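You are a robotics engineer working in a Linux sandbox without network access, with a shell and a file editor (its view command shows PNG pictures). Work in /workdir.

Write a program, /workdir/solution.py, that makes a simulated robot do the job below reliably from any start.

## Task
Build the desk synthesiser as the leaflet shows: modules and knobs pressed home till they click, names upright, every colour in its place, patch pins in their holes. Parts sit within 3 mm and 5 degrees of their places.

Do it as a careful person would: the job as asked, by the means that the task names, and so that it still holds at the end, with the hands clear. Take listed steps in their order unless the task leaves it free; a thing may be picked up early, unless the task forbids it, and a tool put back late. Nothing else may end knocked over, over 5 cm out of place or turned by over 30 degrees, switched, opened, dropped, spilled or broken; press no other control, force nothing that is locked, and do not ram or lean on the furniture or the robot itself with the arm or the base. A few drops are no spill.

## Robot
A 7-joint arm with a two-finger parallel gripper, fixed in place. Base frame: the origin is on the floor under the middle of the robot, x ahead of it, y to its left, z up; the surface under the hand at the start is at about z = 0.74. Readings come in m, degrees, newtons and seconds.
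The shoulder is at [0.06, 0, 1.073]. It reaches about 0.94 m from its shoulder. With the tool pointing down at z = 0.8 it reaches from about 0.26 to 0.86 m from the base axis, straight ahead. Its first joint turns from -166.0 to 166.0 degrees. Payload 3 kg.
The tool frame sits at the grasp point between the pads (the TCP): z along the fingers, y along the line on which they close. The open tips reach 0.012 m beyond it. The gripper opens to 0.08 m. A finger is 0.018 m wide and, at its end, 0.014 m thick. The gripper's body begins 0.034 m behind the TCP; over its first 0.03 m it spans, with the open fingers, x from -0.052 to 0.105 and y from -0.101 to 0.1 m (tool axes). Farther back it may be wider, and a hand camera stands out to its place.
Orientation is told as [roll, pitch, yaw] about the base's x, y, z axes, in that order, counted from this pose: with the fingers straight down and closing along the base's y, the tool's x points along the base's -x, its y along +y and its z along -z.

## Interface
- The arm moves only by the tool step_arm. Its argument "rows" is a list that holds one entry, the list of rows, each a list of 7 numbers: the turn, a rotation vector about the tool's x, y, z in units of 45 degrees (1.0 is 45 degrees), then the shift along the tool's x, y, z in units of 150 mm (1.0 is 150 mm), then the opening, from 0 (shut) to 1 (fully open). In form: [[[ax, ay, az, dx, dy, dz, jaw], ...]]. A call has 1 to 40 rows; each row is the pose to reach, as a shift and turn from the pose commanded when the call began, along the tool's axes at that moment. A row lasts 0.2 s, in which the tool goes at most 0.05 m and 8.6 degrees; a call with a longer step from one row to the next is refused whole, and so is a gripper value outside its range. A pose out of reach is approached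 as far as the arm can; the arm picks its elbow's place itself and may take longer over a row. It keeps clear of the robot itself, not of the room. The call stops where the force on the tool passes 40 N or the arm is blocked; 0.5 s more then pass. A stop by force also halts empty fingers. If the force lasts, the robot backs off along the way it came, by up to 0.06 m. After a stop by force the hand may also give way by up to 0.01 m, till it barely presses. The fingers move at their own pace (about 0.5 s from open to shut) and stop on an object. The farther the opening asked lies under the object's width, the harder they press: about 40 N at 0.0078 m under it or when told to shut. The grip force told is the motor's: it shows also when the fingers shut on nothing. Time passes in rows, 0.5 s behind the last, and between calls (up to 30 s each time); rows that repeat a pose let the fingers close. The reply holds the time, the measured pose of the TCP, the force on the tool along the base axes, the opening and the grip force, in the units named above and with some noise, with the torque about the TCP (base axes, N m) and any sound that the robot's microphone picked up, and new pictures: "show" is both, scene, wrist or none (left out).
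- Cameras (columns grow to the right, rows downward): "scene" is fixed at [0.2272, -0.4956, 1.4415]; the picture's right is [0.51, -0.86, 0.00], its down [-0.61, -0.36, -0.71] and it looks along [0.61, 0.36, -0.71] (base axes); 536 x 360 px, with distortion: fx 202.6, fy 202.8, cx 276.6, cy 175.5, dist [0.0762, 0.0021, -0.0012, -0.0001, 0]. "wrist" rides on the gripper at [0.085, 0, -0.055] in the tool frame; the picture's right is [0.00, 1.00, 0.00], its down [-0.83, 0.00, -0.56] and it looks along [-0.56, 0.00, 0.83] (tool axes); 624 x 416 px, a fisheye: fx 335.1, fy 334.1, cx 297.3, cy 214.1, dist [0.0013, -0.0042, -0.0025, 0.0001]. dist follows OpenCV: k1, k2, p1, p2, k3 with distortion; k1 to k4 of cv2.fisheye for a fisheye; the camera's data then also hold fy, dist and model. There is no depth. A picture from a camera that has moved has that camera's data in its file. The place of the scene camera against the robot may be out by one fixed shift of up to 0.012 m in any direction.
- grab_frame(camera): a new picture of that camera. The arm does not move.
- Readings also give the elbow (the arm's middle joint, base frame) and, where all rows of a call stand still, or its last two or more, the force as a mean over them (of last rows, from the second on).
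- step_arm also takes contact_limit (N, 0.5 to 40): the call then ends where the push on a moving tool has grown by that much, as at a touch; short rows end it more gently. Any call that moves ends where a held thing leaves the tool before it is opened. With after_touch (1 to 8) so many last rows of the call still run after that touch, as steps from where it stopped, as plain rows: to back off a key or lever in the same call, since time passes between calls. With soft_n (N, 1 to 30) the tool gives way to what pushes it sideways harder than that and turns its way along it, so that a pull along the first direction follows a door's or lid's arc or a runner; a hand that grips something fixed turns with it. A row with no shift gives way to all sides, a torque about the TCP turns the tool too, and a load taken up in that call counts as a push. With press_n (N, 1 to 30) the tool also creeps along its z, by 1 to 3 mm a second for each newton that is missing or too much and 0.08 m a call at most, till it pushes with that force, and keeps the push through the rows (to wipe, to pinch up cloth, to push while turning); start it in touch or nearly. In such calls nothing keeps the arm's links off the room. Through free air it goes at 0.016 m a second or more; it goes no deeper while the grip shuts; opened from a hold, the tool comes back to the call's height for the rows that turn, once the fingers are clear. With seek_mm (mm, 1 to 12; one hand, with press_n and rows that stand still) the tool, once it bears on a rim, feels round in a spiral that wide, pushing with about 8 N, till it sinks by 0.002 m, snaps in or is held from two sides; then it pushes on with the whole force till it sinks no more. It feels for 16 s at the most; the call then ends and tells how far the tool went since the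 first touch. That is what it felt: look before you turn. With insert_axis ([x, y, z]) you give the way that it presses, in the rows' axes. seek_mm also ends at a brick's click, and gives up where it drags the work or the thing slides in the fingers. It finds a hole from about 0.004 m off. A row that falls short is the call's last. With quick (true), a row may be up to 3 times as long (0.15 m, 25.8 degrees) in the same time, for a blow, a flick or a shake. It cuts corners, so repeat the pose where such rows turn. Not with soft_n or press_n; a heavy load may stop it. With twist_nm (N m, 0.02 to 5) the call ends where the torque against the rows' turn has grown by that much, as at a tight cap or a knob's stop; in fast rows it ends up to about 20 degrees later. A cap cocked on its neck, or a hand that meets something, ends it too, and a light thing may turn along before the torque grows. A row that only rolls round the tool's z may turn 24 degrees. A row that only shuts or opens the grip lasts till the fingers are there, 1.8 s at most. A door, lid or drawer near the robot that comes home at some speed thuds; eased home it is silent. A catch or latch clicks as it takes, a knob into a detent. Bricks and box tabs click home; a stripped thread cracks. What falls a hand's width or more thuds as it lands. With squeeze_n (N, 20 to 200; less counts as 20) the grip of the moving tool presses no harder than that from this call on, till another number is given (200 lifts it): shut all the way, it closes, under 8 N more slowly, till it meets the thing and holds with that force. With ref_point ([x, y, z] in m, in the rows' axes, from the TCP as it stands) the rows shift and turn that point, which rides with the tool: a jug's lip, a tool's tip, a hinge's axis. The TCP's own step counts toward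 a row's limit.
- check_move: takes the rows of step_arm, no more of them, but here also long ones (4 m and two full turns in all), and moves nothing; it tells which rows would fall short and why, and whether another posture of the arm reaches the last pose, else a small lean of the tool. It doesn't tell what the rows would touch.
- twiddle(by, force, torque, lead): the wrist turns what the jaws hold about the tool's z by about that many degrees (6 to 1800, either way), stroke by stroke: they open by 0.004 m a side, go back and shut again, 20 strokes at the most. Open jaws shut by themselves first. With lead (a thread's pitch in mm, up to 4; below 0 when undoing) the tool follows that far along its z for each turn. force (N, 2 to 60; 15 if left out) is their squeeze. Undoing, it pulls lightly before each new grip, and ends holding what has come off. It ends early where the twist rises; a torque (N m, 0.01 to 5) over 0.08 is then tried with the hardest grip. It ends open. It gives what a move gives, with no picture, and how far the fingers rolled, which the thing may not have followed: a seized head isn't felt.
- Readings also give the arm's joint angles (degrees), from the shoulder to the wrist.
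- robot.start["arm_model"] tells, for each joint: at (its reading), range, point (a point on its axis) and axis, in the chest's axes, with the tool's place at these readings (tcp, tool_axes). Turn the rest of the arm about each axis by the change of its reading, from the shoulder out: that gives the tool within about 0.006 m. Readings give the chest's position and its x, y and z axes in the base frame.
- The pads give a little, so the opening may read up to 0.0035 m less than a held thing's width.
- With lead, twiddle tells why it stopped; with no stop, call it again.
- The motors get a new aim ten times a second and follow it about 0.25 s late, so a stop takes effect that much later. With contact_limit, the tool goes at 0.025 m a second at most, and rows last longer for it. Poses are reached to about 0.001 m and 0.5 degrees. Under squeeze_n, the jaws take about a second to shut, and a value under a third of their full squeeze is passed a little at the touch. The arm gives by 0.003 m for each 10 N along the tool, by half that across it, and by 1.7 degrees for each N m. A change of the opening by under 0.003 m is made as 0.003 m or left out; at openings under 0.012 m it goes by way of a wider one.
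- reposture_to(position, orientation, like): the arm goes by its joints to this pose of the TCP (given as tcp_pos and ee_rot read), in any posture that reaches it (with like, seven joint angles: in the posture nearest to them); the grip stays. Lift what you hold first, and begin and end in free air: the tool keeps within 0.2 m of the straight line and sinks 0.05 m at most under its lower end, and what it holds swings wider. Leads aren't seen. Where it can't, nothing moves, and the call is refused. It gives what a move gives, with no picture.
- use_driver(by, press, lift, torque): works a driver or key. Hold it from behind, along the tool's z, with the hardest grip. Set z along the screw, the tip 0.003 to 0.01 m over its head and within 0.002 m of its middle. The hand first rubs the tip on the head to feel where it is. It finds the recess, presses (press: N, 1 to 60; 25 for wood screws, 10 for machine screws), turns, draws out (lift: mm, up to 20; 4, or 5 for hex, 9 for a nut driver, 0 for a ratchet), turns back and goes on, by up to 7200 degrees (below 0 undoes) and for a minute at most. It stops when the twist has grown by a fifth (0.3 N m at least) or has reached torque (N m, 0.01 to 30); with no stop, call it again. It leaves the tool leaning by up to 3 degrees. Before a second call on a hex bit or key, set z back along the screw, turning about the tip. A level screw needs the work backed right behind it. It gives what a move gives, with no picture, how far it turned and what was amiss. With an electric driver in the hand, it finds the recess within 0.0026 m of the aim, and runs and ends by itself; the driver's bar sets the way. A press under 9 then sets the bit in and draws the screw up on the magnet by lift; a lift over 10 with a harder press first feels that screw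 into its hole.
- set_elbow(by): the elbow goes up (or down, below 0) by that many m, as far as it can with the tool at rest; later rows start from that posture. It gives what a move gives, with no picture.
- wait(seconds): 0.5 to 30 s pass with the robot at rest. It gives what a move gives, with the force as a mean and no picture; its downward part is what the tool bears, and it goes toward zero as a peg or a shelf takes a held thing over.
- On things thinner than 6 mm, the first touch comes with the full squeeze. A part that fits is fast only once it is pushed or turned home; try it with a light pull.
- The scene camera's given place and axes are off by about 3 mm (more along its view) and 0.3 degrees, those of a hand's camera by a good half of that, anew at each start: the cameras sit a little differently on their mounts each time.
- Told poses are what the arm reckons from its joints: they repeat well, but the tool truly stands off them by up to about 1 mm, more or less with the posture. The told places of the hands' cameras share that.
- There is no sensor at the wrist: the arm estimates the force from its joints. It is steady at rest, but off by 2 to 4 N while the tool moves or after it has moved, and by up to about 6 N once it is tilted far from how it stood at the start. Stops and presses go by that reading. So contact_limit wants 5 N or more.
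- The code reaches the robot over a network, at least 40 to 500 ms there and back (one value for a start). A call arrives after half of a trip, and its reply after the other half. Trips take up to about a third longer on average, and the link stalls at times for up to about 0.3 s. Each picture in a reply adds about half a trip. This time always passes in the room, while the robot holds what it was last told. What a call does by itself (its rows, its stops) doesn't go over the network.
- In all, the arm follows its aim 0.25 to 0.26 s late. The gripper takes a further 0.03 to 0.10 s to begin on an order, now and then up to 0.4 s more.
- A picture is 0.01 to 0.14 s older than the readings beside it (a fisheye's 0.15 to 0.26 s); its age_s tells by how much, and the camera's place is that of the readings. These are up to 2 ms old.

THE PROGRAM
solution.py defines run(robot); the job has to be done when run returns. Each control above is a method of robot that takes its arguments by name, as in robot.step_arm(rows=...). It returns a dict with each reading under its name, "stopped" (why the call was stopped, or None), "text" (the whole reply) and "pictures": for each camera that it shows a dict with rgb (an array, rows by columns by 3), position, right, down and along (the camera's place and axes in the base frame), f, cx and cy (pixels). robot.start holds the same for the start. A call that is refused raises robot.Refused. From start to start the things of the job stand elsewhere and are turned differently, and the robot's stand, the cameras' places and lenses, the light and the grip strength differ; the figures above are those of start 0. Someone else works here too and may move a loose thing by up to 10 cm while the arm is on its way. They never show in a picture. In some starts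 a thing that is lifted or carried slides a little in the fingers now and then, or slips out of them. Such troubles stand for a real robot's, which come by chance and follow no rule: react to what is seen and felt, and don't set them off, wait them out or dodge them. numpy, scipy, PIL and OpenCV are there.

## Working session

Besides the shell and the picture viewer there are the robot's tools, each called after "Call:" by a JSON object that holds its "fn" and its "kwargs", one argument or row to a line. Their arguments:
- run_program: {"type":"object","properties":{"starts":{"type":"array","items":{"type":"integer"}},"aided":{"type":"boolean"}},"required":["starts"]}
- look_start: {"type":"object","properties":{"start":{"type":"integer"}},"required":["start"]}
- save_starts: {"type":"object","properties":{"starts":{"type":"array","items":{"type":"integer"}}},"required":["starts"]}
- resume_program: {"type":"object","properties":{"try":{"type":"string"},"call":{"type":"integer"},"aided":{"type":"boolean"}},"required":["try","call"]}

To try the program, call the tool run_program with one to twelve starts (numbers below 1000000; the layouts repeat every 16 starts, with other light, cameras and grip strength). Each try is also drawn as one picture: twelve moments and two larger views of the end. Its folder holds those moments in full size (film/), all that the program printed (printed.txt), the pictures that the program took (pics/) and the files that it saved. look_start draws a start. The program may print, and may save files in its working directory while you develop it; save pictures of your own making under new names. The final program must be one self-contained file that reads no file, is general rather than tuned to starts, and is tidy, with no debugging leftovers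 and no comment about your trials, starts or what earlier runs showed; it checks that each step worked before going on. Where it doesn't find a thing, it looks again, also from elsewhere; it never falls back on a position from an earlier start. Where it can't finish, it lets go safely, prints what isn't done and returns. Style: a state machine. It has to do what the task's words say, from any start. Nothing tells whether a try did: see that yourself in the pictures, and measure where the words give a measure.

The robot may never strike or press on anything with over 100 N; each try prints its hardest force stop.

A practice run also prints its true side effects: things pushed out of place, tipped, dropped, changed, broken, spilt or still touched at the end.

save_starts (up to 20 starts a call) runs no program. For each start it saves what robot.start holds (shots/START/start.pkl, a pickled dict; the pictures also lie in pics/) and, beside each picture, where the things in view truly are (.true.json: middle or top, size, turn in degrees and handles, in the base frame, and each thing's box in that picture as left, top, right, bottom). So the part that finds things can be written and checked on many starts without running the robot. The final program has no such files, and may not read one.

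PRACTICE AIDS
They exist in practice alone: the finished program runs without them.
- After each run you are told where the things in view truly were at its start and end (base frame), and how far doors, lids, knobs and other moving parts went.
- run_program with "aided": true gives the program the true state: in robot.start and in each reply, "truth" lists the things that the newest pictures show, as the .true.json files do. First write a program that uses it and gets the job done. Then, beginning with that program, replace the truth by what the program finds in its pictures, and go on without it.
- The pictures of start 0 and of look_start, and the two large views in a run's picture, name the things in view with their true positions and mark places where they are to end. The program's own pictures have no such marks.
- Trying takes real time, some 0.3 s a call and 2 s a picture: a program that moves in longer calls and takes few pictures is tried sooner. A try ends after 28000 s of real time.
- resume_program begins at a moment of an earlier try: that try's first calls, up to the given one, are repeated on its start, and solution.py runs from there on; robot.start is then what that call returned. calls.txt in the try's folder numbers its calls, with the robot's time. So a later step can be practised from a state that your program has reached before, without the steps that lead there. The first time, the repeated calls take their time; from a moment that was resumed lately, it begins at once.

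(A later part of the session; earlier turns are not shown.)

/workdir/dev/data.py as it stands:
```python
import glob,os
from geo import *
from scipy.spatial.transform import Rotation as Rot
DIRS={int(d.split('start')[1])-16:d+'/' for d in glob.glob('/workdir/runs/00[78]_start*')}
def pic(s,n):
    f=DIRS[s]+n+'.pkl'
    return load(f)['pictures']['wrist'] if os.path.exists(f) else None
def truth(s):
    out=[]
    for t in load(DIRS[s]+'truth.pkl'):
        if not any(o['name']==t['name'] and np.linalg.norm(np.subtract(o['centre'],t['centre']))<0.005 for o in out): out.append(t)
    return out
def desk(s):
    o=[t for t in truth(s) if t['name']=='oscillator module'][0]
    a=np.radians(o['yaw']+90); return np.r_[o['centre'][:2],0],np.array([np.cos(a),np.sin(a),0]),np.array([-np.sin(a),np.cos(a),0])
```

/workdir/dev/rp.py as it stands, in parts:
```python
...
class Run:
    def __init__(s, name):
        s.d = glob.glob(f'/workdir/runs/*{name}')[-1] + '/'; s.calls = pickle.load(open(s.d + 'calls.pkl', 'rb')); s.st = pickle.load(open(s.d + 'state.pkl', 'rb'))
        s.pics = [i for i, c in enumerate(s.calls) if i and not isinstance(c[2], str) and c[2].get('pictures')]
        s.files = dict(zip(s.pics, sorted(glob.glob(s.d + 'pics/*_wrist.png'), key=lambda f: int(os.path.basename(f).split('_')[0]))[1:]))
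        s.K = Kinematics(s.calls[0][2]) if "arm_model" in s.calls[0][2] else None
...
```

```bash
cd /workdir && sed -n 244,520p src/35_parts.py
```

```text
def fit_module(views, colour, seeds, play):
    """The module of this colour that best explains the views within play of one of these poses."""
    def score(rows, slack):
        slant = np.hypot(rows[:, 4], 0.5 * wrap(rows[:, 5]))
        return module_score(views, colour, rows, slack) - 0.015 * ramp(slant, 0.0, 3.0)

    row, quality = climb(score, seeds, play * MODULE_PLAY, slack=play / 2, rounds=12)
    lead, axes = name_lead(views, row), module_axes(row)
    module = Module('module', colour, row[:3], -axes[:, 2], quality, abs(lead) > 0.3,
                    name=math.copysign(1, lead) * axes[:, 1])
    return module.levelled() if abs(row[4]) < 1.5 and module.slant < 4.0 else module


def fallen_seeds(views, colour, frame, reach, case):
    """Rough poses, at any angle, of a module of this colour within reach of the frame; the best first."""
    step, random = 0.004, np.random.default_rng(0)
    corner = np.array([frame.x - reach - 0.08, frame.y - reach - 0.08, DESK - 0.02])
    shape = np.int32(np.array([2 * reach + 0.16, 2 * reach + 0.16, 0.17]) / step)
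    cells = corner + step * lattice(*map(np.arange, shape))
    panel, solid, count = 0.0, 0.0, 0
    for view in views:
        tint, seen = view.tint(colour), view.sees(cells)
        both = cv2.GaussianBlur(np.dstack([tint, np.maximum(tint, view.tint('grey'))]), (0, 0), 3)
        both = sample(both, view.project(cells)).T * seen
        panel, solid, count = panel + both[0], solid + both[1], count + seen
    panel, solid = (total / np.maximum(count, max(2, len(views) - 2)) for total in (panel, solid))
    odds = solid ** 6 * np.sqrt(ndimage.gaussian_filter(panel.reshape(shape), 3)).ravel() + 1e-12
    odds *= (frame.covers(cells, reach) & (cells[:, 2] < DESK + 0.105)
             & (cells[:, 2] > np.where(case.covers(cells, CASE_HALF + 0.005), PATCH_PANEL, DESK + 0.015)))
    crowding = ndimage.gaussian_filter(odds.reshape(shape).sum(-1), 8)
    odds *= np.exp(-(frame.local(cells) ** 2).sum(1) / 0.15 ** 2)
    odds /= np.repeat(crowding + 0.1 * crowding.max(), shape[2])
    shell = np.concatenate([lattice((-0.033, 0.033), (-0.04, 0.04), (-0.022, 0.002)),
                            lattice((-0.012, 0.012), (-0.075, 0.075), (-0.02, 0.0))])

    def share(volume, points):
        indices = np.moveaxis(np.int32((points - corner) / step + 0.5), -1, 0)
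        return volume[np.ravel_multi_index(indices, shape, mode='clip')].mean(1)

    def promise(rows):
        core, around = placed(rows, CORE_POINTS), placed(rows, shell)
        return (share(panel, placed(rows, PANEL_POINTS)) - 0.5 * share(panel, around)
                + share(solid, core) - 0.7 * share(solid, around) - (core[..., 2].min(1) < DESK - 0.002))

    seeds = cells[random.choice(len(cells), 240000, p=odds / odds.sum())]
    seeds = np.hstack([seeds, random.normal(0, (400, 15, 85), seeds.shape)])
    seeds[:, :3] += 0.007 * module_axes(seeds)[:, :, 2]
    seeds = seeds[np.argsort(-np.concatenate([promise(rows) for rows in np.split(seeds, 48)]))[:40000]]
    families = np.column_stack([seeds[:, :2] // 0.05, np.abs(wrap(seeds[:, 5])) // 55]) @ (1000, 10, 1)
    firsts = np.concatenate([np.flatnonzero(families == family)[:70] for family in np.unique(families)])
    return seeds[np.sort(firsts)[:3000]]


def unlike(rows, scores, count):
    """So many of these poses of a module, the best first, leaving out those like a better one."""
    axes, scores, kept = module_axes(rows), scores.copy(), []
    while len(kept) < count and np.isfinite(scores).any():
        best = scores.argmax()
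        kept.append(best)
        scores[(np.linalg.norm(rows[:, :3] - rows[best, :3], axis=1) < 0.012)
               & (axes[..., 2] @ axes[best, :, 2] > 0.96) & (np.abs(axes[..., 1] @ axes[best, :, 1]) > 0.96)] = -np.inf
    return rows[kept]


def sift(score, seeds):
    """Improves many unlike poses of a module side by side, till the five best are left."""
    random = np.random.default_rng(0)
    scores = score(seeds, 0.003)
    for count, play in ((80, 0.005), (80, 0.004), (40, 0.005), (40, 0.003), (20, 0.004), (20, 0.002), (10, 0.002)):
        seeds = unlike(seeds, scores, count)
        trials = seeds[:, None] + play * MODULE_PLAY * random.standard_normal((len(seeds), 2000 // count, 6))
        trials[:, 0] = seeds
        seeds = trials.reshape(-1, 6)
        scores = score(seeds, play / 2)
    return unlike(seeds, scores, 5)


def name_lead(views, row):
    """Above 0 where the name lies at the +y end of a module in this pose, else below 0."""
    strip = lattice(np.linspace(-0.005, 0.005, 21), np.linspace(0.053, 0.059, 7), 0.0)
    facing = [view for view in views if unit(view.position - row[:3]) @ module_axes(row)[:, 2] > 0.35]
    busy = []
    for end in (1, -1):
        points = placed(row, end * strip)
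        busy.append(np.mean([sample(view.log, view.project(points)).mean(1).std() + 0.01
                             for view in facing if view.sees(points).all()] or [np.nan]))
    return float(np.nan_to_num(np.log(busy[0] / busy[1])))


# --------------------------------------------------------------------- seeing knobs and pins

KINDS = {'red': ('knob', 'pin'), 'black': ('knob',), 'cream': ('knob',),
         'yellow': ('pin',), 'green': ('pin',)}


def cylinder_edges(view, centres, axes, radius, length):
    """A cylinder's outline and near rim as the view has them: points and outward normals."""
    toward = unit(view.position - centres)[:, None]
    axes = axes[:, None] * np.where((axes[:, None] * toward).sum(-1, keepdims=True) < 0, -1, 1)
    facing = (axes * toward).sum(-1, keepdims=True)
    side = unit(np.cross(axes, toward))
    front, along = np.cross(side, axes), np.cross(side, toward) * -1
    arc = np.radians([15, 45, 75, 105, 135, 165])[:, None]
    points, normals = [], []
    for sign in (-1, 1):
        stations = length * np.linspace(-0.35, 0.35, 4)[:, None]
        points.append(stations * axes + sign * radius * side)
        normals.append(np.repeat(sign * side, len(stations), 1))
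    for end, half in ((1, 1), (-1, -1), (1, -1)):
        points.append(end * length / 2 * axes + (radius - 0.0003) * (np.cos(arc) * side - half * np.sin(arc) * front))
        normals.append(unit(np.cos(arc) * facing * side + half * np.sin(arc) * along))
    return centres[:, None] + np.concatenate(points, 1), np.concatenate(normals, 1)


def cylinder_score(views, kind, colour, rows, slack):
    """Rates rows of x, y, z, yaw and rise as poses of a part of this kind and colour."""
    centres, axes = rows[:, :3], heading(rows[:, 3], rows[:, 4])
    scores = []
    for view in views:
        points, normals = cylinder_edges(view, centres, axes, RADIUS[kind], LENGTH[kind])
        rim, outward = points[:, :20], normals[:, :20] * (0.0015 + slack)
        inner = np.concatenate([rim - outward, (rim + centres[:, None])[:, ::2] / 2], 1)
        tint = tint_score([view], inner, colour) - 0.8 * tint_score([view], rim + outward, colour)
        weights = np.where(np.arange(points.shape[1]) < 20, 1.0, 0.5)
        scores.append(0.65 * edge_score([view], points, normals, slack, weights) + 0.35 * tint)
    return np.mean(scores, 0)


def fit_part(views, colour, seed, ground):
    """The knob or pin of this colour that best explains the views near the seed."""
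    def fit(kind, starts, scale):
        def score(rows, slack):
            slope = np.minimum(np.abs(rows[:, 4]), np.abs(90 - rows[:, 4]))
            gap = np.abs(rows[:, 2] - depth_below(kind, np.sin(np.radians(rows[:, 4]))) - ground)
            return cylinder_score(views, kind, colour, rows, slack) - 0.001 * slope - 0.03 * ramp(gap, 0.002, 0.008)

        row, quality = climb(score, starts, scale, slack=0.001, count=100)
        return Part(kind, colour, row[:3], heading(row[3], row[4]), quality)

    def with_tip(part):
        return part.quality + (0.5 * abs(tip_lead(views, part)) if part.kind == 'pin' else 0.1)

    seeds = [seed, views[0].on_level(views[0].project(seed), ground + 0.008)]
    on_end = [(*point, 0, 90) for point in seeds]
    on_side = [(*point, yaw, 0) for point in seeds for yaw in range(0, 180, 15)]
    standing = [fit(kind, on_end, (0.003, 0.003, 0.005, 0, 0)) for kind in KINDS[colour]]
    lying = [fit(kind, on_side, (0.003, 0.003, 0.005, 15, 12)) for kind in KINDS[colour]]
    best = max(standing + lying, key=lambda part: part.quality)
    return best if best in standing else max(lying, key=with_tip)


def part_seeds(views, frame, half):
    """Colours and rough places of the small blobs on which the views agree."""
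    step = 0.002
    x, y = plan_axes(half, step)
    levels = DESK + np.array([0.008, 0.016, 0.026, 0.038, 0.052])
    colours = list(KINDS)
    blobs = []
    for z in levels:
        total, count = 0.0, 0
        for view in views:
            image = np.dstack([view.tint(colour) for colour in colours])
            plan, seen = view.plan(image, replace(frame, z=z), half, step)
            seen = cv2.erode(seen.astype(np.uint8), np.ones((9, 9)))[..., None]
            blob = cv2.GaussianBlur(plan, (0, 0), 2.0) - 1.2 * cv2.GaussianBlur(plan, (0, 0), 8.0)
            total, count = total + seen * np.log(np.maximum(blob, 0.02)), count + seen
        blobs.append(np.exp(total / np.maximum(count, 1)) * (count >= min(2, len(views))))
    blobs = np.array(blobs)
    return [(colour, frame.at(x[column], y[row], levels[blobs[:, row, column, k].argmax()]))
            for k, colour in enumerate(colours) for row, column in peaks(blobs[..., k].max(0), 0.15, 7)]


def tip_lead(views, part):
    """Above 0 where a brass tip shows at the end that the axis points to, else below 0."""
    leads = []
    for end in (1, -1):
        stations = end * (LENGTH['pin'] / 2 + np.linspace(0.002, 0.010, 5))[:, None] * part.axis
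        scores = []
        for view in views:
            side = unit(np.cross(part.axis, view.position - part.centre))
            normals = np.repeat([side, -side], len(stations), 0)
            points = part.centre + np.tile(stations, (2, 1)) + TIP_RADIUS * normals
            shifted = points + np.linspace(-0.0012, 0.0012, 7)[:, None, None] * side
            scores.append(edge_score([view], shifted, normals, 0.0).max())
        leads.append(np.mean(scores))
    return leads[0] - leads[1]


def bore_darkness(view, part, end):
    """How much darker the middle of a knob's end is than its rim; None if it is turned away."""
    face, normal = part.centre + end * LENGTH['knob'] / 2 * part.axis, end * part.axis
    if normal @ unit(view.position - face) < 0.4 or not view.sees(face[None])[0]:
        return None
    first = unit(np.cross(normal, (0.3, 0.5, 0.8)))
    ring = heading(np.arange(0, 360, 30))[:, :2] @ np.array([first, np.cross(normal, first)])
    middle, rim = (np.median(sample(view.log, view.project(face + radius * ring)).mean(1))
                   for radius in (0.0012, 0.0052))
    return float(rim - middle)
```

```bash
cd /workdir && cat src/48_hand.py
```

```text
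# ------------------------------------------------------------------- travelling and looking

LEAST_QUALITY = {'cream': 0.42, 'black': 0.48, 'red': 0.45, 'yellow': 0.45, 'green': 0.45}
LEAST_MODULE_QUALITY = 0.55
LEAST_FALLEN_QUALITY = 0.5
SURE_MODULE_QUALITY = 0.62
BORE_DARKNESS = 0.13
BROADSIDE = np.array([90, -90, 60, -60, 120, -120, 0, 180])


class Pilot:
    """Takes the hand through the room, clear of all that is known to be there."""

    def __init__(self, arm, room):
        self.arm, self.room, self.kinematics = arm, room, arm.kinematics

    def travel(self, goal, load=None, show='none'):
        """Goes to a pose, by feel where the room is uncharted; load outlines a held thing in the tool's frame."""
        relief = Relief(self.room)
        path = self.route(goal, relief, load)
        if path is None and self.arm.elbow_sags():
            self.arm.lift_elbow()
            path = self.route(goal, relief, load)
        if path is None:
            self.unwind(goal)
            path = self.route(goal, relief, load)
        if path is None:
            raise Hindered('there is no way there')
        path.append(path[-1])
        doubts = relief.doubt(np.array([pose.place for pose in path]), np.array([pose.axes for pose in path]))
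        for doubtful, stretch in itertools.groupby(range(len(path)), lambda row: doubts[row] > 0):
            poses = [path[row] for row in stretch]
            care = {'contact_limit': 12.0} if doubtful else {}
            if not self.arm.run(poses, show if poses[-1] is path[-1] else 'none', **care):
                if doubtful and self.arm.reply['stopped']:
                    self.room.shun(self.arm.place)
                raise Hindered('the hand was stopped on its way')

    def unwind(self, goal):
        """Draws the hand up and in, and there takes a posture that suits the goal."""
        start, kinematics = self.arm.pose, self.kinematics
        inward = replace(start, place=kinematics.shoulder + 0.5 * heading(kinematics.azimuth(start.place)))
        inward = inward.at_height(DESK + 0.36)
        self.arm.go(start.at_height(max(start.place[2], DESK + 0.25)))
        self.arm.go(inward)
        turn = kinematics.azimuth(inward.place) - kinematics.azimuth(goal.place)
        self.arm.reposture(Pose(inward.place, goal.yaw + turn, goal.tilt / 2))

    def route(self, goal, relief, load):
        """Poses to the goal that the arm can follow, with the turn made where it is able to."""
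        start, kinematics = self.arm.pose, self.kinematics
        swing = (kinematics.azimuth(goal.place) - kinematics.azimuth(start.place)
                 - math.degrees(kinematics.posture_for(goal)[6] - self.arm.joints[6]))
        goal = replace(goal, yaw=start.yaw + swing + wrap(goal.yaw - start.yaw - swing))
        middle = (start.place + goal.place) / 2
        inward = middle + (0.55 - kinematics.radius(middle)) * heading(kinematics.azimuth(middle))
        for via in (None, goal.place, start.place, middle, inward):
            turning = [] if via is None else [replace(start, place=via), replace(goal, place=via)]
            corners = [start, *turning, goal]
            level = [start] + [pose for a, b in zip(corners, corners[1:]) for pose in line(a, b, 0.04)]
            cruise = self.lifted(level, relief, load)
            path = cruise[1:]
            if cruise[0].place[2] > start.place[2]:
                path = line(start, cruise[0], 0.025) + path
            if cruise[-1].place[2] > goal.place[2] + 0.001:
                path += cruise[-1:] + line(cruise[-1], goal, 0.025)
            postures = kinematics.follow(self.arm.joints, path)
            if postures is not None and self.arm_clear(postures, goal, relief):
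                return path
        return None

    def arm_clear(self, postures, goal, relief):
        """Whether the arm keeps clear on its way, and at the goal has the room that was planned."""
        postures = np.vstack([postures, self.kinematics.posture_for(goal)])
        *way, arrived, planned = relief.headroom(self.kinematics.links(postures))
        return min(way) >= min(0.008, way[0] - 0.002) and arrived > min(0.045, planned - 0.008)

    def lifted(self, poses, relief, load):
        """The poses raised so that the hand and its load pass over everything."""
        places, axes = np.array([pose.place for pose in poses]), np.array([pose.axes for pose in poses])
        points = np.concatenate([*(part[::5] for part in finger_points(self.arm.opening, self.arm.opening)),
                                 np.zeros((0, 3)) if load is None else load])
        needed = np.max([relief.floor(places, axes, points, 0.02) + 0.012,
                         DESK + 0.045 - (points @ axes.transpose(0, 2, 1))[..., 2].min(1),
                         relief.wary_floor(places, axes) + 0.015,
                         relief.floor(places, axes, np.concatenate([BODY[::2], FLANGE]), 0.02) + 0.012], 0)
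        apart = np.abs(np.subtract.outer(*[np.arange(len(poses))] * 2))
        heights = np.maximum(places[:, 2], (needed - 0.012 * np.maximum(apart - 1, 0)).max(1))
        return [pose.at_height(z) for pose, z in zip(poses, heights)]


def sighting(target, yaw, tilt, distance):
    """The tool's place that has the target in the middle of the picture, at this distance."""
    return target - tool_axes(yaw, tilt) @ (CAMERA + distance * SIGHT)


def nearest(views, point, count):
    """So many of the views that show the point and its surroundings, the nearest first."""
    showing = [view for view in views if view.sees(point + 0.013 * heading(np.arange(0, 360, 60))).all()]
    return sorted(showing, key=lambda view: np.linalg.norm(view.position - point))[:count]


class Eyes:
    """Takes pictures with the hand camera and keeps the room's list of loose parts."""

    def __init__(self, pilot):
        self.pilot, self.arm, self.room, self.kinematics = pilot, pilot.arm, pilot.room, pilot.kinematics
        self.mount = np.zeros(6)
        self.white = None

    def adjust(self, views):
        for view in views:
            view.correct(self.mount)
            if self.white is not None:
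                view.balance(self.white)
        return views

    def picture_from(self, pose, tidy=True):
        """A picture from this pose; with tidy, an elbow that has sagged is lifted first."""
        self.arm.opening = FULL_OPENING
        self.pilot.travel(pose, show='wrist')
        if tidy and self.arm.elbow_sags():
            self.arm.lift_elbow()
            self.arm.rest(show='wrist')
        return self.adjust([View(self.arm.reply['pictures']['wrist'], self.arm.width)])[0]

    def look(self, target, distance, sides=(0.0,), yaws=None, tilt=27.0):
        """Pictures of the target, stepping aside by these lengths; yaws come in order of liking."""
        kinematics, planner = self.kinematics, Planner(self.kinematics, self.room)
        if yaws is None:
            yaws = self.arm.pose.yaw + np.arange(0.0, 360.0, 30.0)
            yaws = yaws[np.argsort(np.abs(kinematics.roll(target, yaws) - math.degrees(self.arm.joints[6])))]
        yaw, side = lattice(yaws, sides).T
        axes = tool_axes(yaw, tilt)
        for back in np.arange(0.0, 0.3, 0.05):
            places = sighting(target - back * heading(kinematics.azimuth(target)), yaw, tilt, distance)
            places += side[:, None] * axes[:, :, 1]
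            lowest = planner.relief.lowest(places, axes, FULL_OPENING, FULL_OPENING, 0.02)
            rise = np.maximum(0, lowest + 0.03 - places[:, 2])
            places[:, 2] += rise
            worth = (planner.comfort(places, axes) - 15 * rise).reshape(len(yaws), -1).min(1)
            if np.isfinite(worth).any():
                first = len(sides) * (worth - 0.04 * np.arange(len(yaws))).argmax()
                return [self.picture_from(Pose(places[first + k], yaw[first], tilt), k == 0) for k in range(len(sides))]
        raise Hindered('there is no place to look from')

    def look_at_case(self, sides=(0.0,)):
        """Pictures of the whole case, from which its pose is brought up to date."""
        case = self.room.case
        views = self.look(case.at(0.02, 0.0), 0.25, sides, case.yaw + BROADSIDE)
        fitted = fit_case(views, case, 0.005)
        if fitted is None:
            modules = sum(seat.kind == 'module' for seat in self.room.fitted)
            _, rough = search(views, lambda step: draw_case(step, modules), PATCH_PANEL)[0]
            fitted = fit_case(views, rough, 0.009)
        if fitted is not None:
            self.room.case = fit_case(views, fitted, 0.002) or fitted
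        return views if fitted else None

    def follow_tray(self, views):
        """Brings the tray's pose up to date, if the views show enough of it and it has been shifted."""
        tray = self.room.tray
        edges = (outline(TRAY_HALF, 0.02)[0], outline(BLOCK_HALF, 0.01)[0] + (0, BLOCK_Y))
        if all(np.mean([view.sees(spread(tray.row, edge)) for view in views]) > 0.5 for edge in edges):
            quality, shifted = fit_tray(views, tray, 0.008)
            if quality > fit_tray(views, tray, 0.0)[0] + 0.09:
                self.room.tray = shifted

    def note(self, found, stale):
        """Takes the found parts into the list, in place of the stale ones and of their doubles."""
        known = self.room.loose
        taken = [seat.part(self.room.case) for seat in self.room.fitted]
        self.room.forget(stale)
        for part in sorted(found, key=lambda part: -part.quality):
            if any(part.overlaps(other) for other in taken):
                continue
            taken.append(part)
            part.failures = max([old.failures for old in known if part.overlaps(old)], default=0)
            self.room.forget([old for old in known if part.overlaps(old)])
            self.room.loose.append(part)
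            self.room.clear_round(part)

    def find_modules(self, views, colours, frame=None, reach=1.0):
        """Lists the modules of these colours that lie about level within reach of the frame."""
        frame, found = frame or self.room.case, []
        for colour in colours:
            seeds = []
            for _, seed in module_seeds(views, colour):
                if (self.room.on_desk(seed.at(), 0.12) and frame.covers(seed.at(), reach) and len(seeds) < 4
                        and all(np.linalg.norm(seed.at() - other.at()) > 0.03 for other in seeds)
                        and not self.room.case.covers(seed.at(), CASE_HALF)):
                    seeds.append(seed)
            for seed in seeds:
                near = nearest(views, seed.at(), 3)
                if len(near) >= 2:
                    found.append(fit_module(near, colour, np.append(seed.row, (0, 0)), 0.006))
        found = [module for module in found if module.quality > LEAST_MODULE_QUALITY and self.may_rest(module)]
        stale = [part for part in self.room.loose if part.kind == 'module' and frame.covers(part.centre, 0.05)]
        self.note(found, stale)

    def find_fallen(self, views, colour, frame, reach):
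        """Lists the module of this colour within reach of the frame, however and wherever it lies."""
        def remoteness(points):
            return 0.3 * np.linalg.norm(frame.local(points), axis=-1)

        seeds = sift(lambda rows, slack: module_score(views, colour, rows, slack) - remoteness(rows),
                     fallen_seeds(views, colour, frame, reach, self.room.case))
        best = max((fit_module(views, colour, seed, 0.003) for seed in seeds),
                   key=lambda module: module.quality - remoteness(module.centre) - (not self.may_rest(module)))
        rolled = [fit_module(views, colour, best.row + (0, 0, 0, 0, 0, roll), 0.002) for roll in (-18, 0, 18)]
        best = max(best, *rolled, key=lambda module: module.quality - (not self.may_rest(module)))
        if best.quality > LEAST_FALLEN_QUALITY and self.may_rest(best):
            self.note([best], [])

    def may_rest(self, module):
        """Whether a module could lie there: over the desk and on something, but not in the case's walls."""
        room, bulk = self.room, module.bulk()
        ground = max(room.ground_under(point) for point in bulk[::4])
        return (room.on_desk(module.centre, 0.12 if module.quality > SURE_MODULE_QUALITY else 0.04)
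                and DESK - 0.005 < module.foot < min(ground + 0.036, DESK + 0.065) and not room.inside_case(bulk))

    def find_small_parts(self, views, frame, reach, leniency=()):
        """Lists the loose knobs and pins within reach of the frame, and drops those gone from its middle."""
        found = []
        for colour, seed in part_seeds(views, frame, np.array([reach, reach]) + 0.02):
            near = nearest(views, seed, 3)
            if len(near) >= 2 and frame.covers(seed, reach) and self.room.on_desk(seed, 0.02):
                part = fit_part(near, colour, seed, self.room.ground_under(seed))
                least = LEAST_QUALITY[colour] + 0.1 * self.room.case.covers(part.centre, CASE_HALF)
                if part.quality + dict(leniency).get(colour, 0.0) > least and self.settle(part, views):
                    found.append(part)
        self.note(found, [part for part in self.room.loose if part.kind != 'module'
                          and frame.covers(part.centre, 0.05) and len(nearest(views, part.centre, 2)) == 2])

    def settle(self, part, views):
        """Sets a part on what lies under it and tells its ends apart; whether it rests there at all."""
        ground = self.room.ground_under(part.centre)
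        beside = part.centre + np.outer(np.linspace(-0.024, 0.024, 17), part.axis)
        level = all(self.room.ground_under(point) == ground for point in beside)
        if abs(part.axis[2]) < (0.2 if level else 0.06):
            part.axis = heading(bearing(part.axis))
        gap = part.foot - ground
        if gap < (0.006 if level else 0.002) and (part.standing or abs(part.axis[2]) < 0.1):
            toward = np.mean([unit(view.position - part.centre) for view in nearest(views, part.centre, 3) or views], 0)
            part.centre = part.centre - gap * toward / toward[2]
        if part.standing:
            part.axis = UP if part.kind == 'pin' and not self.room.hole_at(part.centre) else -UP
        elif part.kind == 'pin':
            part.axis = part.axis * math.copysign(1, tip_lead(nearest(views, part.centre, 3) or views, part))
        part.way_known = part.kind == 'pin'
        return -0.006 < gap < (0.004 if part.standing else 0.012)

    def find_bore(self, knob, views):
        """Points the knob's axis at its bored end, looking along it if it lies on its side."""
        if not knob.standing:
            yaws = bearing(knob.axis) + np.array([0, 180, 20, -20, 160, -160, 40, -40, 140, -140])
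            views = self.look(knob.centre, 0.17, yaws=yaws, tilt=-8.0)
        for end in (1, -1):
            darkness = [value for value in (bore_darkness(view, knob, end) for view in views) if value is not None]
            if darkness:
                knob.axis = knob.axis * (end if np.mean(darkness) > BORE_DARKNESS else -end)
                knob.way_known = True
                return

    def in_place(self, views, home):
        """Whether the views show the part at its home, rather than lying on it or not at all."""
        def score(rows, slack):
            return cylinder_score(views, home.kind, home.colour, rows, slack)

        if home.kind == 'module':
            seen = fit_module(views, home.colour, home.row, 0.001)
            return seen.quality > LEAST_FALLEN_QUALITY and np.linalg.norm(seen.centre - home.centre) < 0.003
        low = home.centre - (LENGTH[home.kind] / 2 - RADIUS[home.kind]) * UP
        _, lying = climb(score, [(*low, yaw, 0) for yaw in range(0, 180, 15)], (0.004, 0.004, 0, 15, 0), slack=0.001)
        _, standing = climb(score, (*home.centre, 0, 90), (0.0005, 0.0005, 0.0005, 0, 0), rounds=5, count=40)
        return standing > max(lying, LEAST_QUALITY[home.colour] + 0.1)
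```

```bash
cd /workdir && cat src/30_view.py
```

```text
# ---------------------------------------------------------------------------------- pictures

class View:
    """A picture of the hand camera, with its lens and its corrected place."""

    def __init__(self, picture, opening):
        self.told = picture
        self.focal = np.array([picture['f'], picture['fy']])
        self.middle = np.array([picture['cx'], picture['cy']])
        self.lens = np.append(picture['dist'][::-1], 1.0)
        self.rgb = picture['rgb']
        self.log = np.log(self.blurred(0.7) + 6.0)
        self.relief = shades(self.blurred(0.6) + 8.0) * np.float32([1.5, 1.5, 5])
        self.tints = {}
        self.correct(np.zeros(6))
        self.clear = self.unhidden(opening)

    def blurred(self, pixels):
        return cv2.GaussianBlur(np.float32(self.rgb), (0, 0), pixels)

    def tint(self, colour):
        return self.tints[colour] / np.float32(255)

    def correct(self, mount):
        """Applies the camera's shift and turn on its mount, given in its own axes."""
        axes = np.column_stack([self.told[name] for name in ('right', 'down', 'along')])
        self.position = self.told['position'] + axes @ mount[:3]
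        self.axes = axes @ Rotation.from_rotvec(mount[3:]).as_matrix()

    def balance(self, white):
        """Rates every pixel for every colour, taking this log colour as that of the patch panel."""
        red, light, blue = np.moveaxis(self.log - np.float32(white), -1, 0)
        a, b = red - light, light - blue
        warmth, hue = 0.56 * a + 0.83 * b, 0.83 * a - 0.56 * b
        plain = ramp(np.abs(hue), 0.25, 0.12) * ramp(warmth, -0.4, -0.27)
        paleness = light - 2.5 * np.maximum(warmth, -0.05)
        reflected = 0.6 * np.maximum(surroundings(warmth) - 0.33, 0)
        tints = {
            'red': ramp(a - 0.7 * np.maximum(b, 0), 0.25, 0.45),
            'green': ramp(0.3 * b - a, 0.1, 0.25) * ramp(b, -0.1, 0.05),
            'yellow': ramp(b - 1.5 * a, 0.12, 0.3) * ramp(a, -0.2, -0.05),
            'blue': ramp(-b, 0.22, 0.35) * ramp(a - b, -0.25, -0.05),
            'orange': ramp(a, 0.35, 0.45) * ramp(b, 0.22, 0.34),
            'black': ramp(-light - 5 * np.maximum(warmth, -0.03), 0.5, 0.9) * plain,
            'silver': ramp(warmth, 0.07, 0.01) * ramp(light, -1.0, -0.7) * plain,
            'dull': ramp(warmth, 0.19, 0.1) * ramp(light, -1.2, -0.9) * plain,
            'grey': ramp(warmth, 0.17, 0.07) * plain,
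            'cream': (ramp(paleness - surroundings(paleness), 0.05, 0.25) * plain
                      * ramp(warmth - reflected, 0.24, 0.14) * ramp(light + 3 * warmth, -0.9, -0.55))}
        self.tints = {colour: np.uint8(np.rint(255 * tint)) for colour, tint in tints.items()}

    def unhidden(self, opening):
        """Marks the pixels that show neither the hand nor the rim of the lens."""
        rows, columns = np.indices(self.rgb.shape[:2])
        radius = np.hypot(columns - self.middle[0], rows - self.middle[1]) / self.focal[0]
        clear = ((radius < 1.0) & (rows < self.middle[1] + 0.48 * self.focal[1])).astype(np.uint8)
        clear[[0, 1, -2, -1]] = clear[:, [0, 1, -2, -1]] = 0
        camera_axes = np.column_stack([(0, 1, 0), np.cross(SIGHT, (0, 1, 0)), SIGHT])
        for side in (-1, 1):
            corners = np.concatenate([lattice((-0.013, 0.013), (-0.003, 0.018), (0.015, -0.01)),
                                      lattice((-0.014, 0.014), (0.0, 0.032), (-0.02, -0.04))])
            corners[:, 1] = side * (corners[:, 1] + opening / 2)
            pixels = self.through_lens((corners - CAMERA) @ camera_axes)
            cv2.fillConvexPoly(clear, cv2.convexHull(pixels.astype(np.int32)), 0)
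        return clear

    def through_lens(self, rays):
        across = np.hypot(rays[..., 0], rays[..., 1]) + 1e-12
        angle = np.arctan2(across, rays[..., 2])
        scale = angle * np.polyval(self.lens, angle ** 2) / across
        return rays[..., :2] * scale[..., None] * self.focal + self.middle

    def project(self, points):
        return self.through_lens((points - self.position) @ self.axes)

    def on_level(self, pixels, z):
        """Where the rays through these pixels meet the height z."""
        flat = (np.asarray(pixels, float) - self.middle) / self.focal
        radius = np.linalg.norm(flat, axis=-1, keepdims=True)
        angle = radius / np.polyval(self.lens, radius ** 2)
        rays = np.concatenate([unit(flat) * np.sin(angle), np.cos(angle)], -1) @ self.axes.T
        return self.position + rays * (z - self.position[2]) / np.minimum(rays[..., 2:], -0.05)

    def sees(self, points):
        return sample(self.clear, self.project(points), cv2.INTER_NEAREST) > 0

    def plan(self, image, frame, half, step):
        """The image laid on the frame's plane, rows along its y, and where that is in sight."""
        x, y = plan_axes(half, step)
        pixels = self.project(spread(frame.row, np.stack(np.meshgrid(x, y), -1).reshape(-1, 2)))
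        pixels = pixels.reshape(len(y), len(x), 2)
        return sample(image, pixels), sample(self.clear, pixels, cv2.INTER_NEAREST) > 0


def sample(image, pixels, method=cv2.INTER_LINEAR):
    shape = pixels.shape[:-1]
    flat = pixels.reshape(-1, 2).astype(np.float32)
    padded = np.pad(flat, ((0, -len(flat) % 256), (0, 0))).reshape(-1, 256, 2)
    values = cv2.remap(image, padded, None, method)
    return values.reshape(-1, *image.shape[2:])[:len(flat)].reshape(*shape, *image.shape[2:])


def surroundings(image):
    """The median round each pixel, for values between -3.3 and 0.9."""
    return (np.float32(cv2.medianBlur(np.uint8(np.clip(200 + 60 * image, 0, 255)), 61)) - 200) / 60


def ramp(value, low, high):
    return np.clip((value - low) / (high - low), 0, 1)


def shades(rgb):
    """Redness, yellowness and a little of the brightness; light and shadow change them little."""
    red, green, blue = np.moveaxis(np.log(rgb + 6.0), -1, 0)
    return np.stack([red - green, green - blue, 0.2 * green], -1).astype(np.float32)


def plan_axes(half, step):
    return [step * np.arange(-round(h / step), round(h / step) + 1) for h in half]


class Drawing:
    """A plan of a thing, painted from boxes and discs, to be matched against pictures."""

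    def __init__(self, half, step, ground):
        self.half, self.step = np.array(half), step
        self.x, self.y = np.meshgrid(*plan_axes(half, step))
        self.image = np.tile(np.float32(ground), (*self.x.shape, 1))

    def paint(self, depth, colour):
        share = np.clip(0.5 + depth / (1.5 * self.step), 0, 1)[..., None]
        self.image += np.float32(share * (np.array(colour) - self.image))

    def box(self, x, y, half, colour):
        self.paint(np.minimum(half[0] - abs(self.x - x), half[1] - abs(self.y - y)), colour)

    def disc(self, x, y, radius, colour):
        self.paint(radius - np.hypot(self.x - x, self.y - y), colour)

    def match(self, view, frame, half, turns):
        """The best match in the view round the frame, as its score and its pose."""
        blur = 0.4 * self.step * view.focal[0] / np.linalg.norm(view.position - frame.at())
        plan, seen = view.plan(view.blurred(blur), frame, half, self.step)
        plan, pattern = shades(plan), shades(self.image)
        best = (0.0, frame)
        if seen.mean() < 0.2:
            return best
        mean = plan[seen].mean(0)
        plan[~seen] = mean
        size = plan.shape[1::-1]
        middle = (np.array(size) - 1) / 2
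        for turn in turns:
            turned = cv2.warpAffine(plan, cv2.getRotationMatrix2D(tuple(middle), float(turn), 1.0),
                                    size, borderValue=mean.tolist())
            scores = cv2.matchTemplate(turned, pattern, cv2.TM_CCOEFF_NORMED)
            _, score, _, corner = cv2.minMaxLoc(np.nan_to_num(scores))
            if best[0] < score < 0.999:
                offset = (corner + (np.array(self.x.shape[::-1]) - 1) / 2 - middle) * self.step
                turned_frame = replace(frame, yaw=frame.yaw + turn)
                best = (score, Frame(*turned_frame.at(*offset), turned_frame.yaw))
        return best


def search(views, draw, z):
    """Poses at the height z of the thing that draw(step) paints, with scores, the best first."""
    coarse, fine = draw(0.005), draw(0.002)
    found = []
    for view in views:
        frame = Frame(*view.on_level(view.middle - (0, 30), z), 0.0)
        _, frame = coarse.match(view, frame, (0.5, 0.5), np.arange(0, 360, 5))
        found.append(fine.match(view, frame, fine.half + 0.03, np.arange(-4, 5)))
    return sorted(found, key=lambda item: -item[0])


def edge_score(views, points, normals, slack, weights=1.0):
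    """How sharply the pictures change across these points; one score for each row of points."""
    total, count = 0.0, 0.0
    for view in views:
        pixel = np.linalg.norm(points.reshape(-1, 3)[0] - view.position) / view.focal[0]
        step = normals * (pixel + slack)
        outside, inside = view.project(points + step), view.project(points - step)
        change = np.linalg.norm(sample(view.relief, outside) - sample(view.relief, inside), axis=-1)
        seen = sample(view.clear, outside, cv2.INTER_NEAREST) * weights
        total = total + (seen * change / (change + 0.25)).sum(-1)
        count = count + seen.sum(-1)
    return total / (count + 0.05 * points.shape[-2])


def tint_score(views, points, *colours):
    """The share of these points that has one of the colours; one score for each row of points."""
    total, count = 0.0, 1e-6
    for view in views:
        pixels = view.project(points)
        seen = sample(view.clear, pixels, cv2.INTER_NEAREST)
        tint = np.max([sample(view.tints[colour], pixels) for colour in colours], 0)
        total = total + (seen * tint).sum(-1) / 255
        count = count + seen.sum(-1)
    return total / count


def climb(score, start, scale, slack=0.0, rounds=9, count=150):
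    """Finds the best row by scattering ever nearer round the best ones so far."""
    random = np.random.default_rng(0)
    best = np.atleast_2d(start).astype(float)
    for done in range(rounds):
        size = 3 * count if done == 0 else count
        trials = best[np.arange(size) % len(best)]
        trials = trials + 0.62 ** done * np.array(scale) * random.standard_normal(trials.shape)
        trials = np.concatenate([best, trials])
        scores = score(trials, slack * max(0.0, 1 - done / 4))
        best = trials[np.argsort(-scores)[:max(2, 14 - 2 * done)]]
    return best[0], float(scores.max())


# ---------------------------------------------------------------------- the case and the tray

PAINT = {'silver': (170, 168, 165), 'blue': (35, 70, 140), 'orange': (200, 95, 30),
         'green': (65, 130, 70), 'black': (45, 45, 48), 'cream': (205, 195, 165),
         'oak': (160, 115, 70), 'pine': (195, 165, 120)}


def draw_case(step, fitted):
    """The case from above, with so many modules in it."""
    drawing = Drawing(CASE_HALF, step, (85, 55, 40))
    drawing.box(0, 0, (0.168, 0.080), (55, 55, 60))
    drawing.box(BAYS[2], 0, (0.115, 0.056), (110, 110, 110))
    for bay, x in enumerate(BAYS):
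        if bay < fitted:
            drawing.box(x, 0, MODULE_HALF, PAINT[MODULES[bay][1]])
        else:
            drawing.box(x, 0, (0.020, 0.052), (24, 40, 24))
    drawing.box(0.116, 0, (0.052, 0.055), PAINT['cream'])
    for x, y in HOLES:
        drawing.disc(x, y, 0.004, (70, 65, 55))
    return drawing


def vertex(three):
    return 0.5 * (three[0] - three[2]) / min(three[0] - 2 * three[1] + three[2], -1e-9)


def find_holes(views, case, play):
    """The views that show patch holes within play of their expected places, with those holes and their pixels."""
    socket = Drawing((0.007, 0.007), 0.00035, (200,))
    for radius, shade in ((0.0050, 70), (0.0040, 200), (0.0026, 25)):
        socket.disc(0, 0, radius, (shade,))
    pattern, sightings = cv2.GaussianBlur(socket.image, (0, 0), 1.2), []
    for view in views:
        grey, found = view.rgb.mean(2, dtype=np.float32), []
        for hole in HOLES:
            about = Frame(*case.at(*hole), case.yaw)
            plan, seen = view.plan(grey, about, socket.half + play, socket.step)
            scores = cv2.matchTemplate(plan, pattern, cv2.TM_CCOEFF_NORMED)
            _, score, _, (x, y) = cv2.minMaxLoc(scores)
            if score > 0.7 and seen.all() and 0 < min(x, y) and max(x, y) < len(scores) - 1:
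                peak = np.array([x + vertex(scores[y, x - 1:x + 2]), y + vertex(scores[y - 1:y + 2, x])])
                found.append((hole, view.project(about.at(*(peak - (len(scores) - 1) / 2) * socket.step))))
        if len(found) >= 6:
            sightings.append((view, *map(np.array, zip(*found))))
    return sightings


def fit_case(views, case, play):
    """The case's pose that suits its holes in these views; None if too few agree."""
    def misses(x):
        pose = case.row + (*x[:2] / 1000, 0, x[2])
        return np.vstack([view.project(spread(pose, holes)) - pixels for view, holes, pixels in sightings]).ravel()

    sightings = find_holes(views, case, play)
    if not sightings:
        return None
    best = least_squares(misses, np.zeros(3), loss='soft_l1', f_scale=0.5).x
    return Frame(*(case.row + (*best[:2] / 1000, 0, best[2]))) if np.median(np.abs(misses(best))) < 1.2 else None


def fit_mount(views, case):
    """The camera's likeliest shift and turn on its mount, the arm standing a little off in each view."""
    def misses(x):
        mount, shift, offsets = x[:6], x[6:10], x[10:].reshape(-1, 3)
        pose, terms = case.row + shift / (1000, 1000, 1000, 1), [mount / (2, 2, 3, 4, 4, 4), shift / (20, 20, 1, 20)]
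        for (view, holes, pixels), offset in zip(sightings, offsets):
            view.correct(mount / 1000)
            terms += [(view.project(spread(pose, holes) + offset / 1000) - pixels).ravel() / 0.3, offset / 0.5]
        return np.concatenate(terms)

    sightings = find_holes(views, case, 0.009)
    return least_squares(misses, np.zeros(10 + 3 * len(sightings)), loss='soft_l1', f_scale=2.0).x[:6] / 1000


def draw_tray(step):
    """The knobs' board from above, with the pins' block at its far end."""
    drawing = Drawing(TRAY_HALF + 0.015, step, PAINT['oak'])
    drawing.box(0, 0, TRAY_HALF - 0.003, PAINT['pine'])
    drawing.box(0, BLOCK_Y, BLOCK_HALF, PAINT['oak'])
    for x, y in BLOCK_HOLES:
        drawing.disc(x, y, 0.003, (40, 30, 20))
    return drawing


def fit_tray(views, tray, play):
    """The tray's pose that best suits the edges in these views, with its score."""
    lines = [(outline(TRAY_HALF, 0.02), 0.0, RIM), (outline(TRAY_HALF - RIM_WIDTH, 0.02), 0.0, RIM),
             (outline(BLOCK_HALF, 0.006), BLOCK_Y, BLOCK)]
    points = np.concatenate([edge[0] + (0, y) for edge, y, _ in lines])
    normals = np.concatenate([edge[1] for edge, _, _ in lines])
    lift = np.concatenate([np.full(len(edge[0]), z - RIM) for edge, _, z in lines])[:, None] * UP

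    def score(poses, slack):
        return edge_score(views, spread(poses, points) + lift, spread(poses * (0, 0, 0, 1), normals), slack)

    row, quality = climb(score, tray.row, (play, play, 0, 300 * play), slack=play / 3)
    return quality, Frame(*row)
```

```bash
cd /workdir && cat runs/037_start180/pics/605_wrist.json; echo; ls runs/037_start180/pics/*_wrist.png | sed 's/.*\///; s/_wrist.png//' | sort -n | tr '\n' ' '; echo; cut -c1-60 runs/037_start180/calls.txt | sed -n '1,5p;195,226p'; cat dev/ds.py | head -40
```

```text
{"position": [0.4495, 0.3681, 1.0281], "right": [-0.7262, 0.6875, -0.0039], "down": [0.6815, 0.7207, 0.1267], "along": [0.09, 0.0894, -0.9919], "f": 335.1, "cx": 297.3, "cy": 214.1, "fy": 334.1, "dist": [0.0013, -0.0042, -0.0025, 0.0001], "model": "fisheye", "age_s": 0.169}
000 001 002 004 005 007 009 010 012 013 016 017 020 021 024 025 027 028 030 033 034 036 038 039 042 043 046 048 049 050 052 059 060 062 063 076 079 080 081 094 095 097 112 113 115 128 129 131 144 145 147 148 162 163 164 177 178 179 192 193 195 208 209 210 223 224 225 238 239 240 249 250 251 252 253 254 255 257 258 259 260 261 262 263 264 265 266 268 269 270 271 272 273 274 275 276 277 278 280 281 282 283 284 285 286 287 289 292 294 295 296 297 298 299 300 301 302 303 306 307 309 311 312 314 315 316 319 320 321 322 323 325 326 327 328 331 333 334 336 338 339 341 344 346 348 350 352 354 355 367 368 369 381 382 383 394 395 396 406 408 409 420 421 422 432 433 442 444 445 447 448 458 459 468 469 470 477 478 487 488 498 499 501 512 513 522 523 524 527 529 531 532 533 534 535 537 538 539 540 542 544 547 549 550 551 553 554 555 556 558 560 562 564 566 567 575 577 578 581 583 585 586 589 592 600 602 603 604 605 
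1 2.2 s step_arm
2 7.1 s step_arm
3 10.6 s step_arm
4 14.1 s step_arm
5 16.8 s step_arm
195 486.3 s step_arm
196 487.7 s step_arm
197 491.8 s step_arm
198 493.7 s step_arm
199 494.5 s step_arm
200 496.6 s step_arm
201 497.8 s step_arm
202 500.3 s step_arm
203 503.3 s step_arm
204 504.9 s step_arm
205 508.6 s step_arm
206 510.2 s step_arm
207 511.6 s step_arm
208 512.7 s step_arm
209 515.7 s step_arm
210 517.1 s step_arm
211 519.3 s step_arm
212 521.0 s step_arm
213 522.8 s step_arm
214 526.5 s step_arm
215 528.2 s step_arm
216 533.2 s step_arm
217 535.0 s step_arm
218 539.9 s step_arm
219 541.7 s step_arm
220 546.2 s step_arm
221 548.0 s step_arm
222 552.0 s step_arm
223 553.7 s step_arm
224 557.9 s step_arm
225 559.7 s step_arm
226 562.8 s step_arm
import data, pickle, os, time, sys
from sol import *
from geo import save
np.set_printoptions(suppress=True, precision=4, linewidth=200)
def view(s, n, mount=None):
    f = data.DIRS[s] + n + '.pkl'
    if not os.path.exists(f): return None
    r = data.load(f); v = View(r['pictures']['wrist'], r['grip_width']); v.name = n
    if mount is not None: v.correct(mount)
    return v
def views(s, pre, mount=None):
    return [v for v in (view(s, f'{p}{i}', mount) for p in pre.split() for i in range(6)) if v is not None]
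truth = data.truth
CAL = pickle.load(open('/workdir/dev/cal.pkl', 'rb')) if os.path.exists('/workdir/dev/cal.pkl') else {}
_W={}
def wviews(s, pre):
    m,row=CAL[s]
    if s not in _W: _W[s]=panel_colour(views(s,'cal',m),Frame(*row))
    V=views(s,pre,m)
    for v in V: v.balance(_W[s])
    return V
TRAY = pickle.load(open('/workdir/dev/tray2.pkl', 'rb'))
def draw_part(v, im, p, k=1, o=(0, 0), col=(255, 0, 255)):
    pts, _ = cylinder_edges(v, p.centre[None], p.axis[None], RADIUS[p.kind], LENGTH[p.kind])
    for u in (v.project(pts[0]) - o + .5) * k - .5: cv2.circle(im, tuple(np.round(u).astype(int).tolist()), 1, col, -1)
    if p.kind == 'pin':
        u = (v.project(p.centre + p.axis * 0.023) - o + .5) * k - .5; cv2.circle(im, tuple(np.round(u).astype(int).tolist()), 2, (0, 255, 255), -1)
def chip(v, p, txt='', half=24, k=2, draw=True):
    u = np.round(v.project(p.centre)).astype(int); o = u - half
    im = np.pad(v.rgb, ((half, half), (half, half), (0, 0)))[u[1]:u[1] + 2 * half, u[0]:u[0] + 2 * half]
    if im.shape[:2] != (2 * half, 2 * half): im = np.zeros((2 * half, 2 * half, 3))
    im = cv2.resize(im.astype(np.uint8), None, fx=k, fy=k, interpolation=cv2.INTER_CUBIC)
    if draw: draw_part(v, im, p, k, o)
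    cv2.putText(im, txt, (1, 10), 0, .36, (0, 0, 255)); return im
def sheet(ims, n=15, f='/workdir/v/a.png'):
    ims = list(ims)
    while len(ims) % n: ims.append(ims[0] * 0)
    save(f, np.vstack([np.hstack(ims[i:i + n]) for i in range(0, len(ims), n)]))
```

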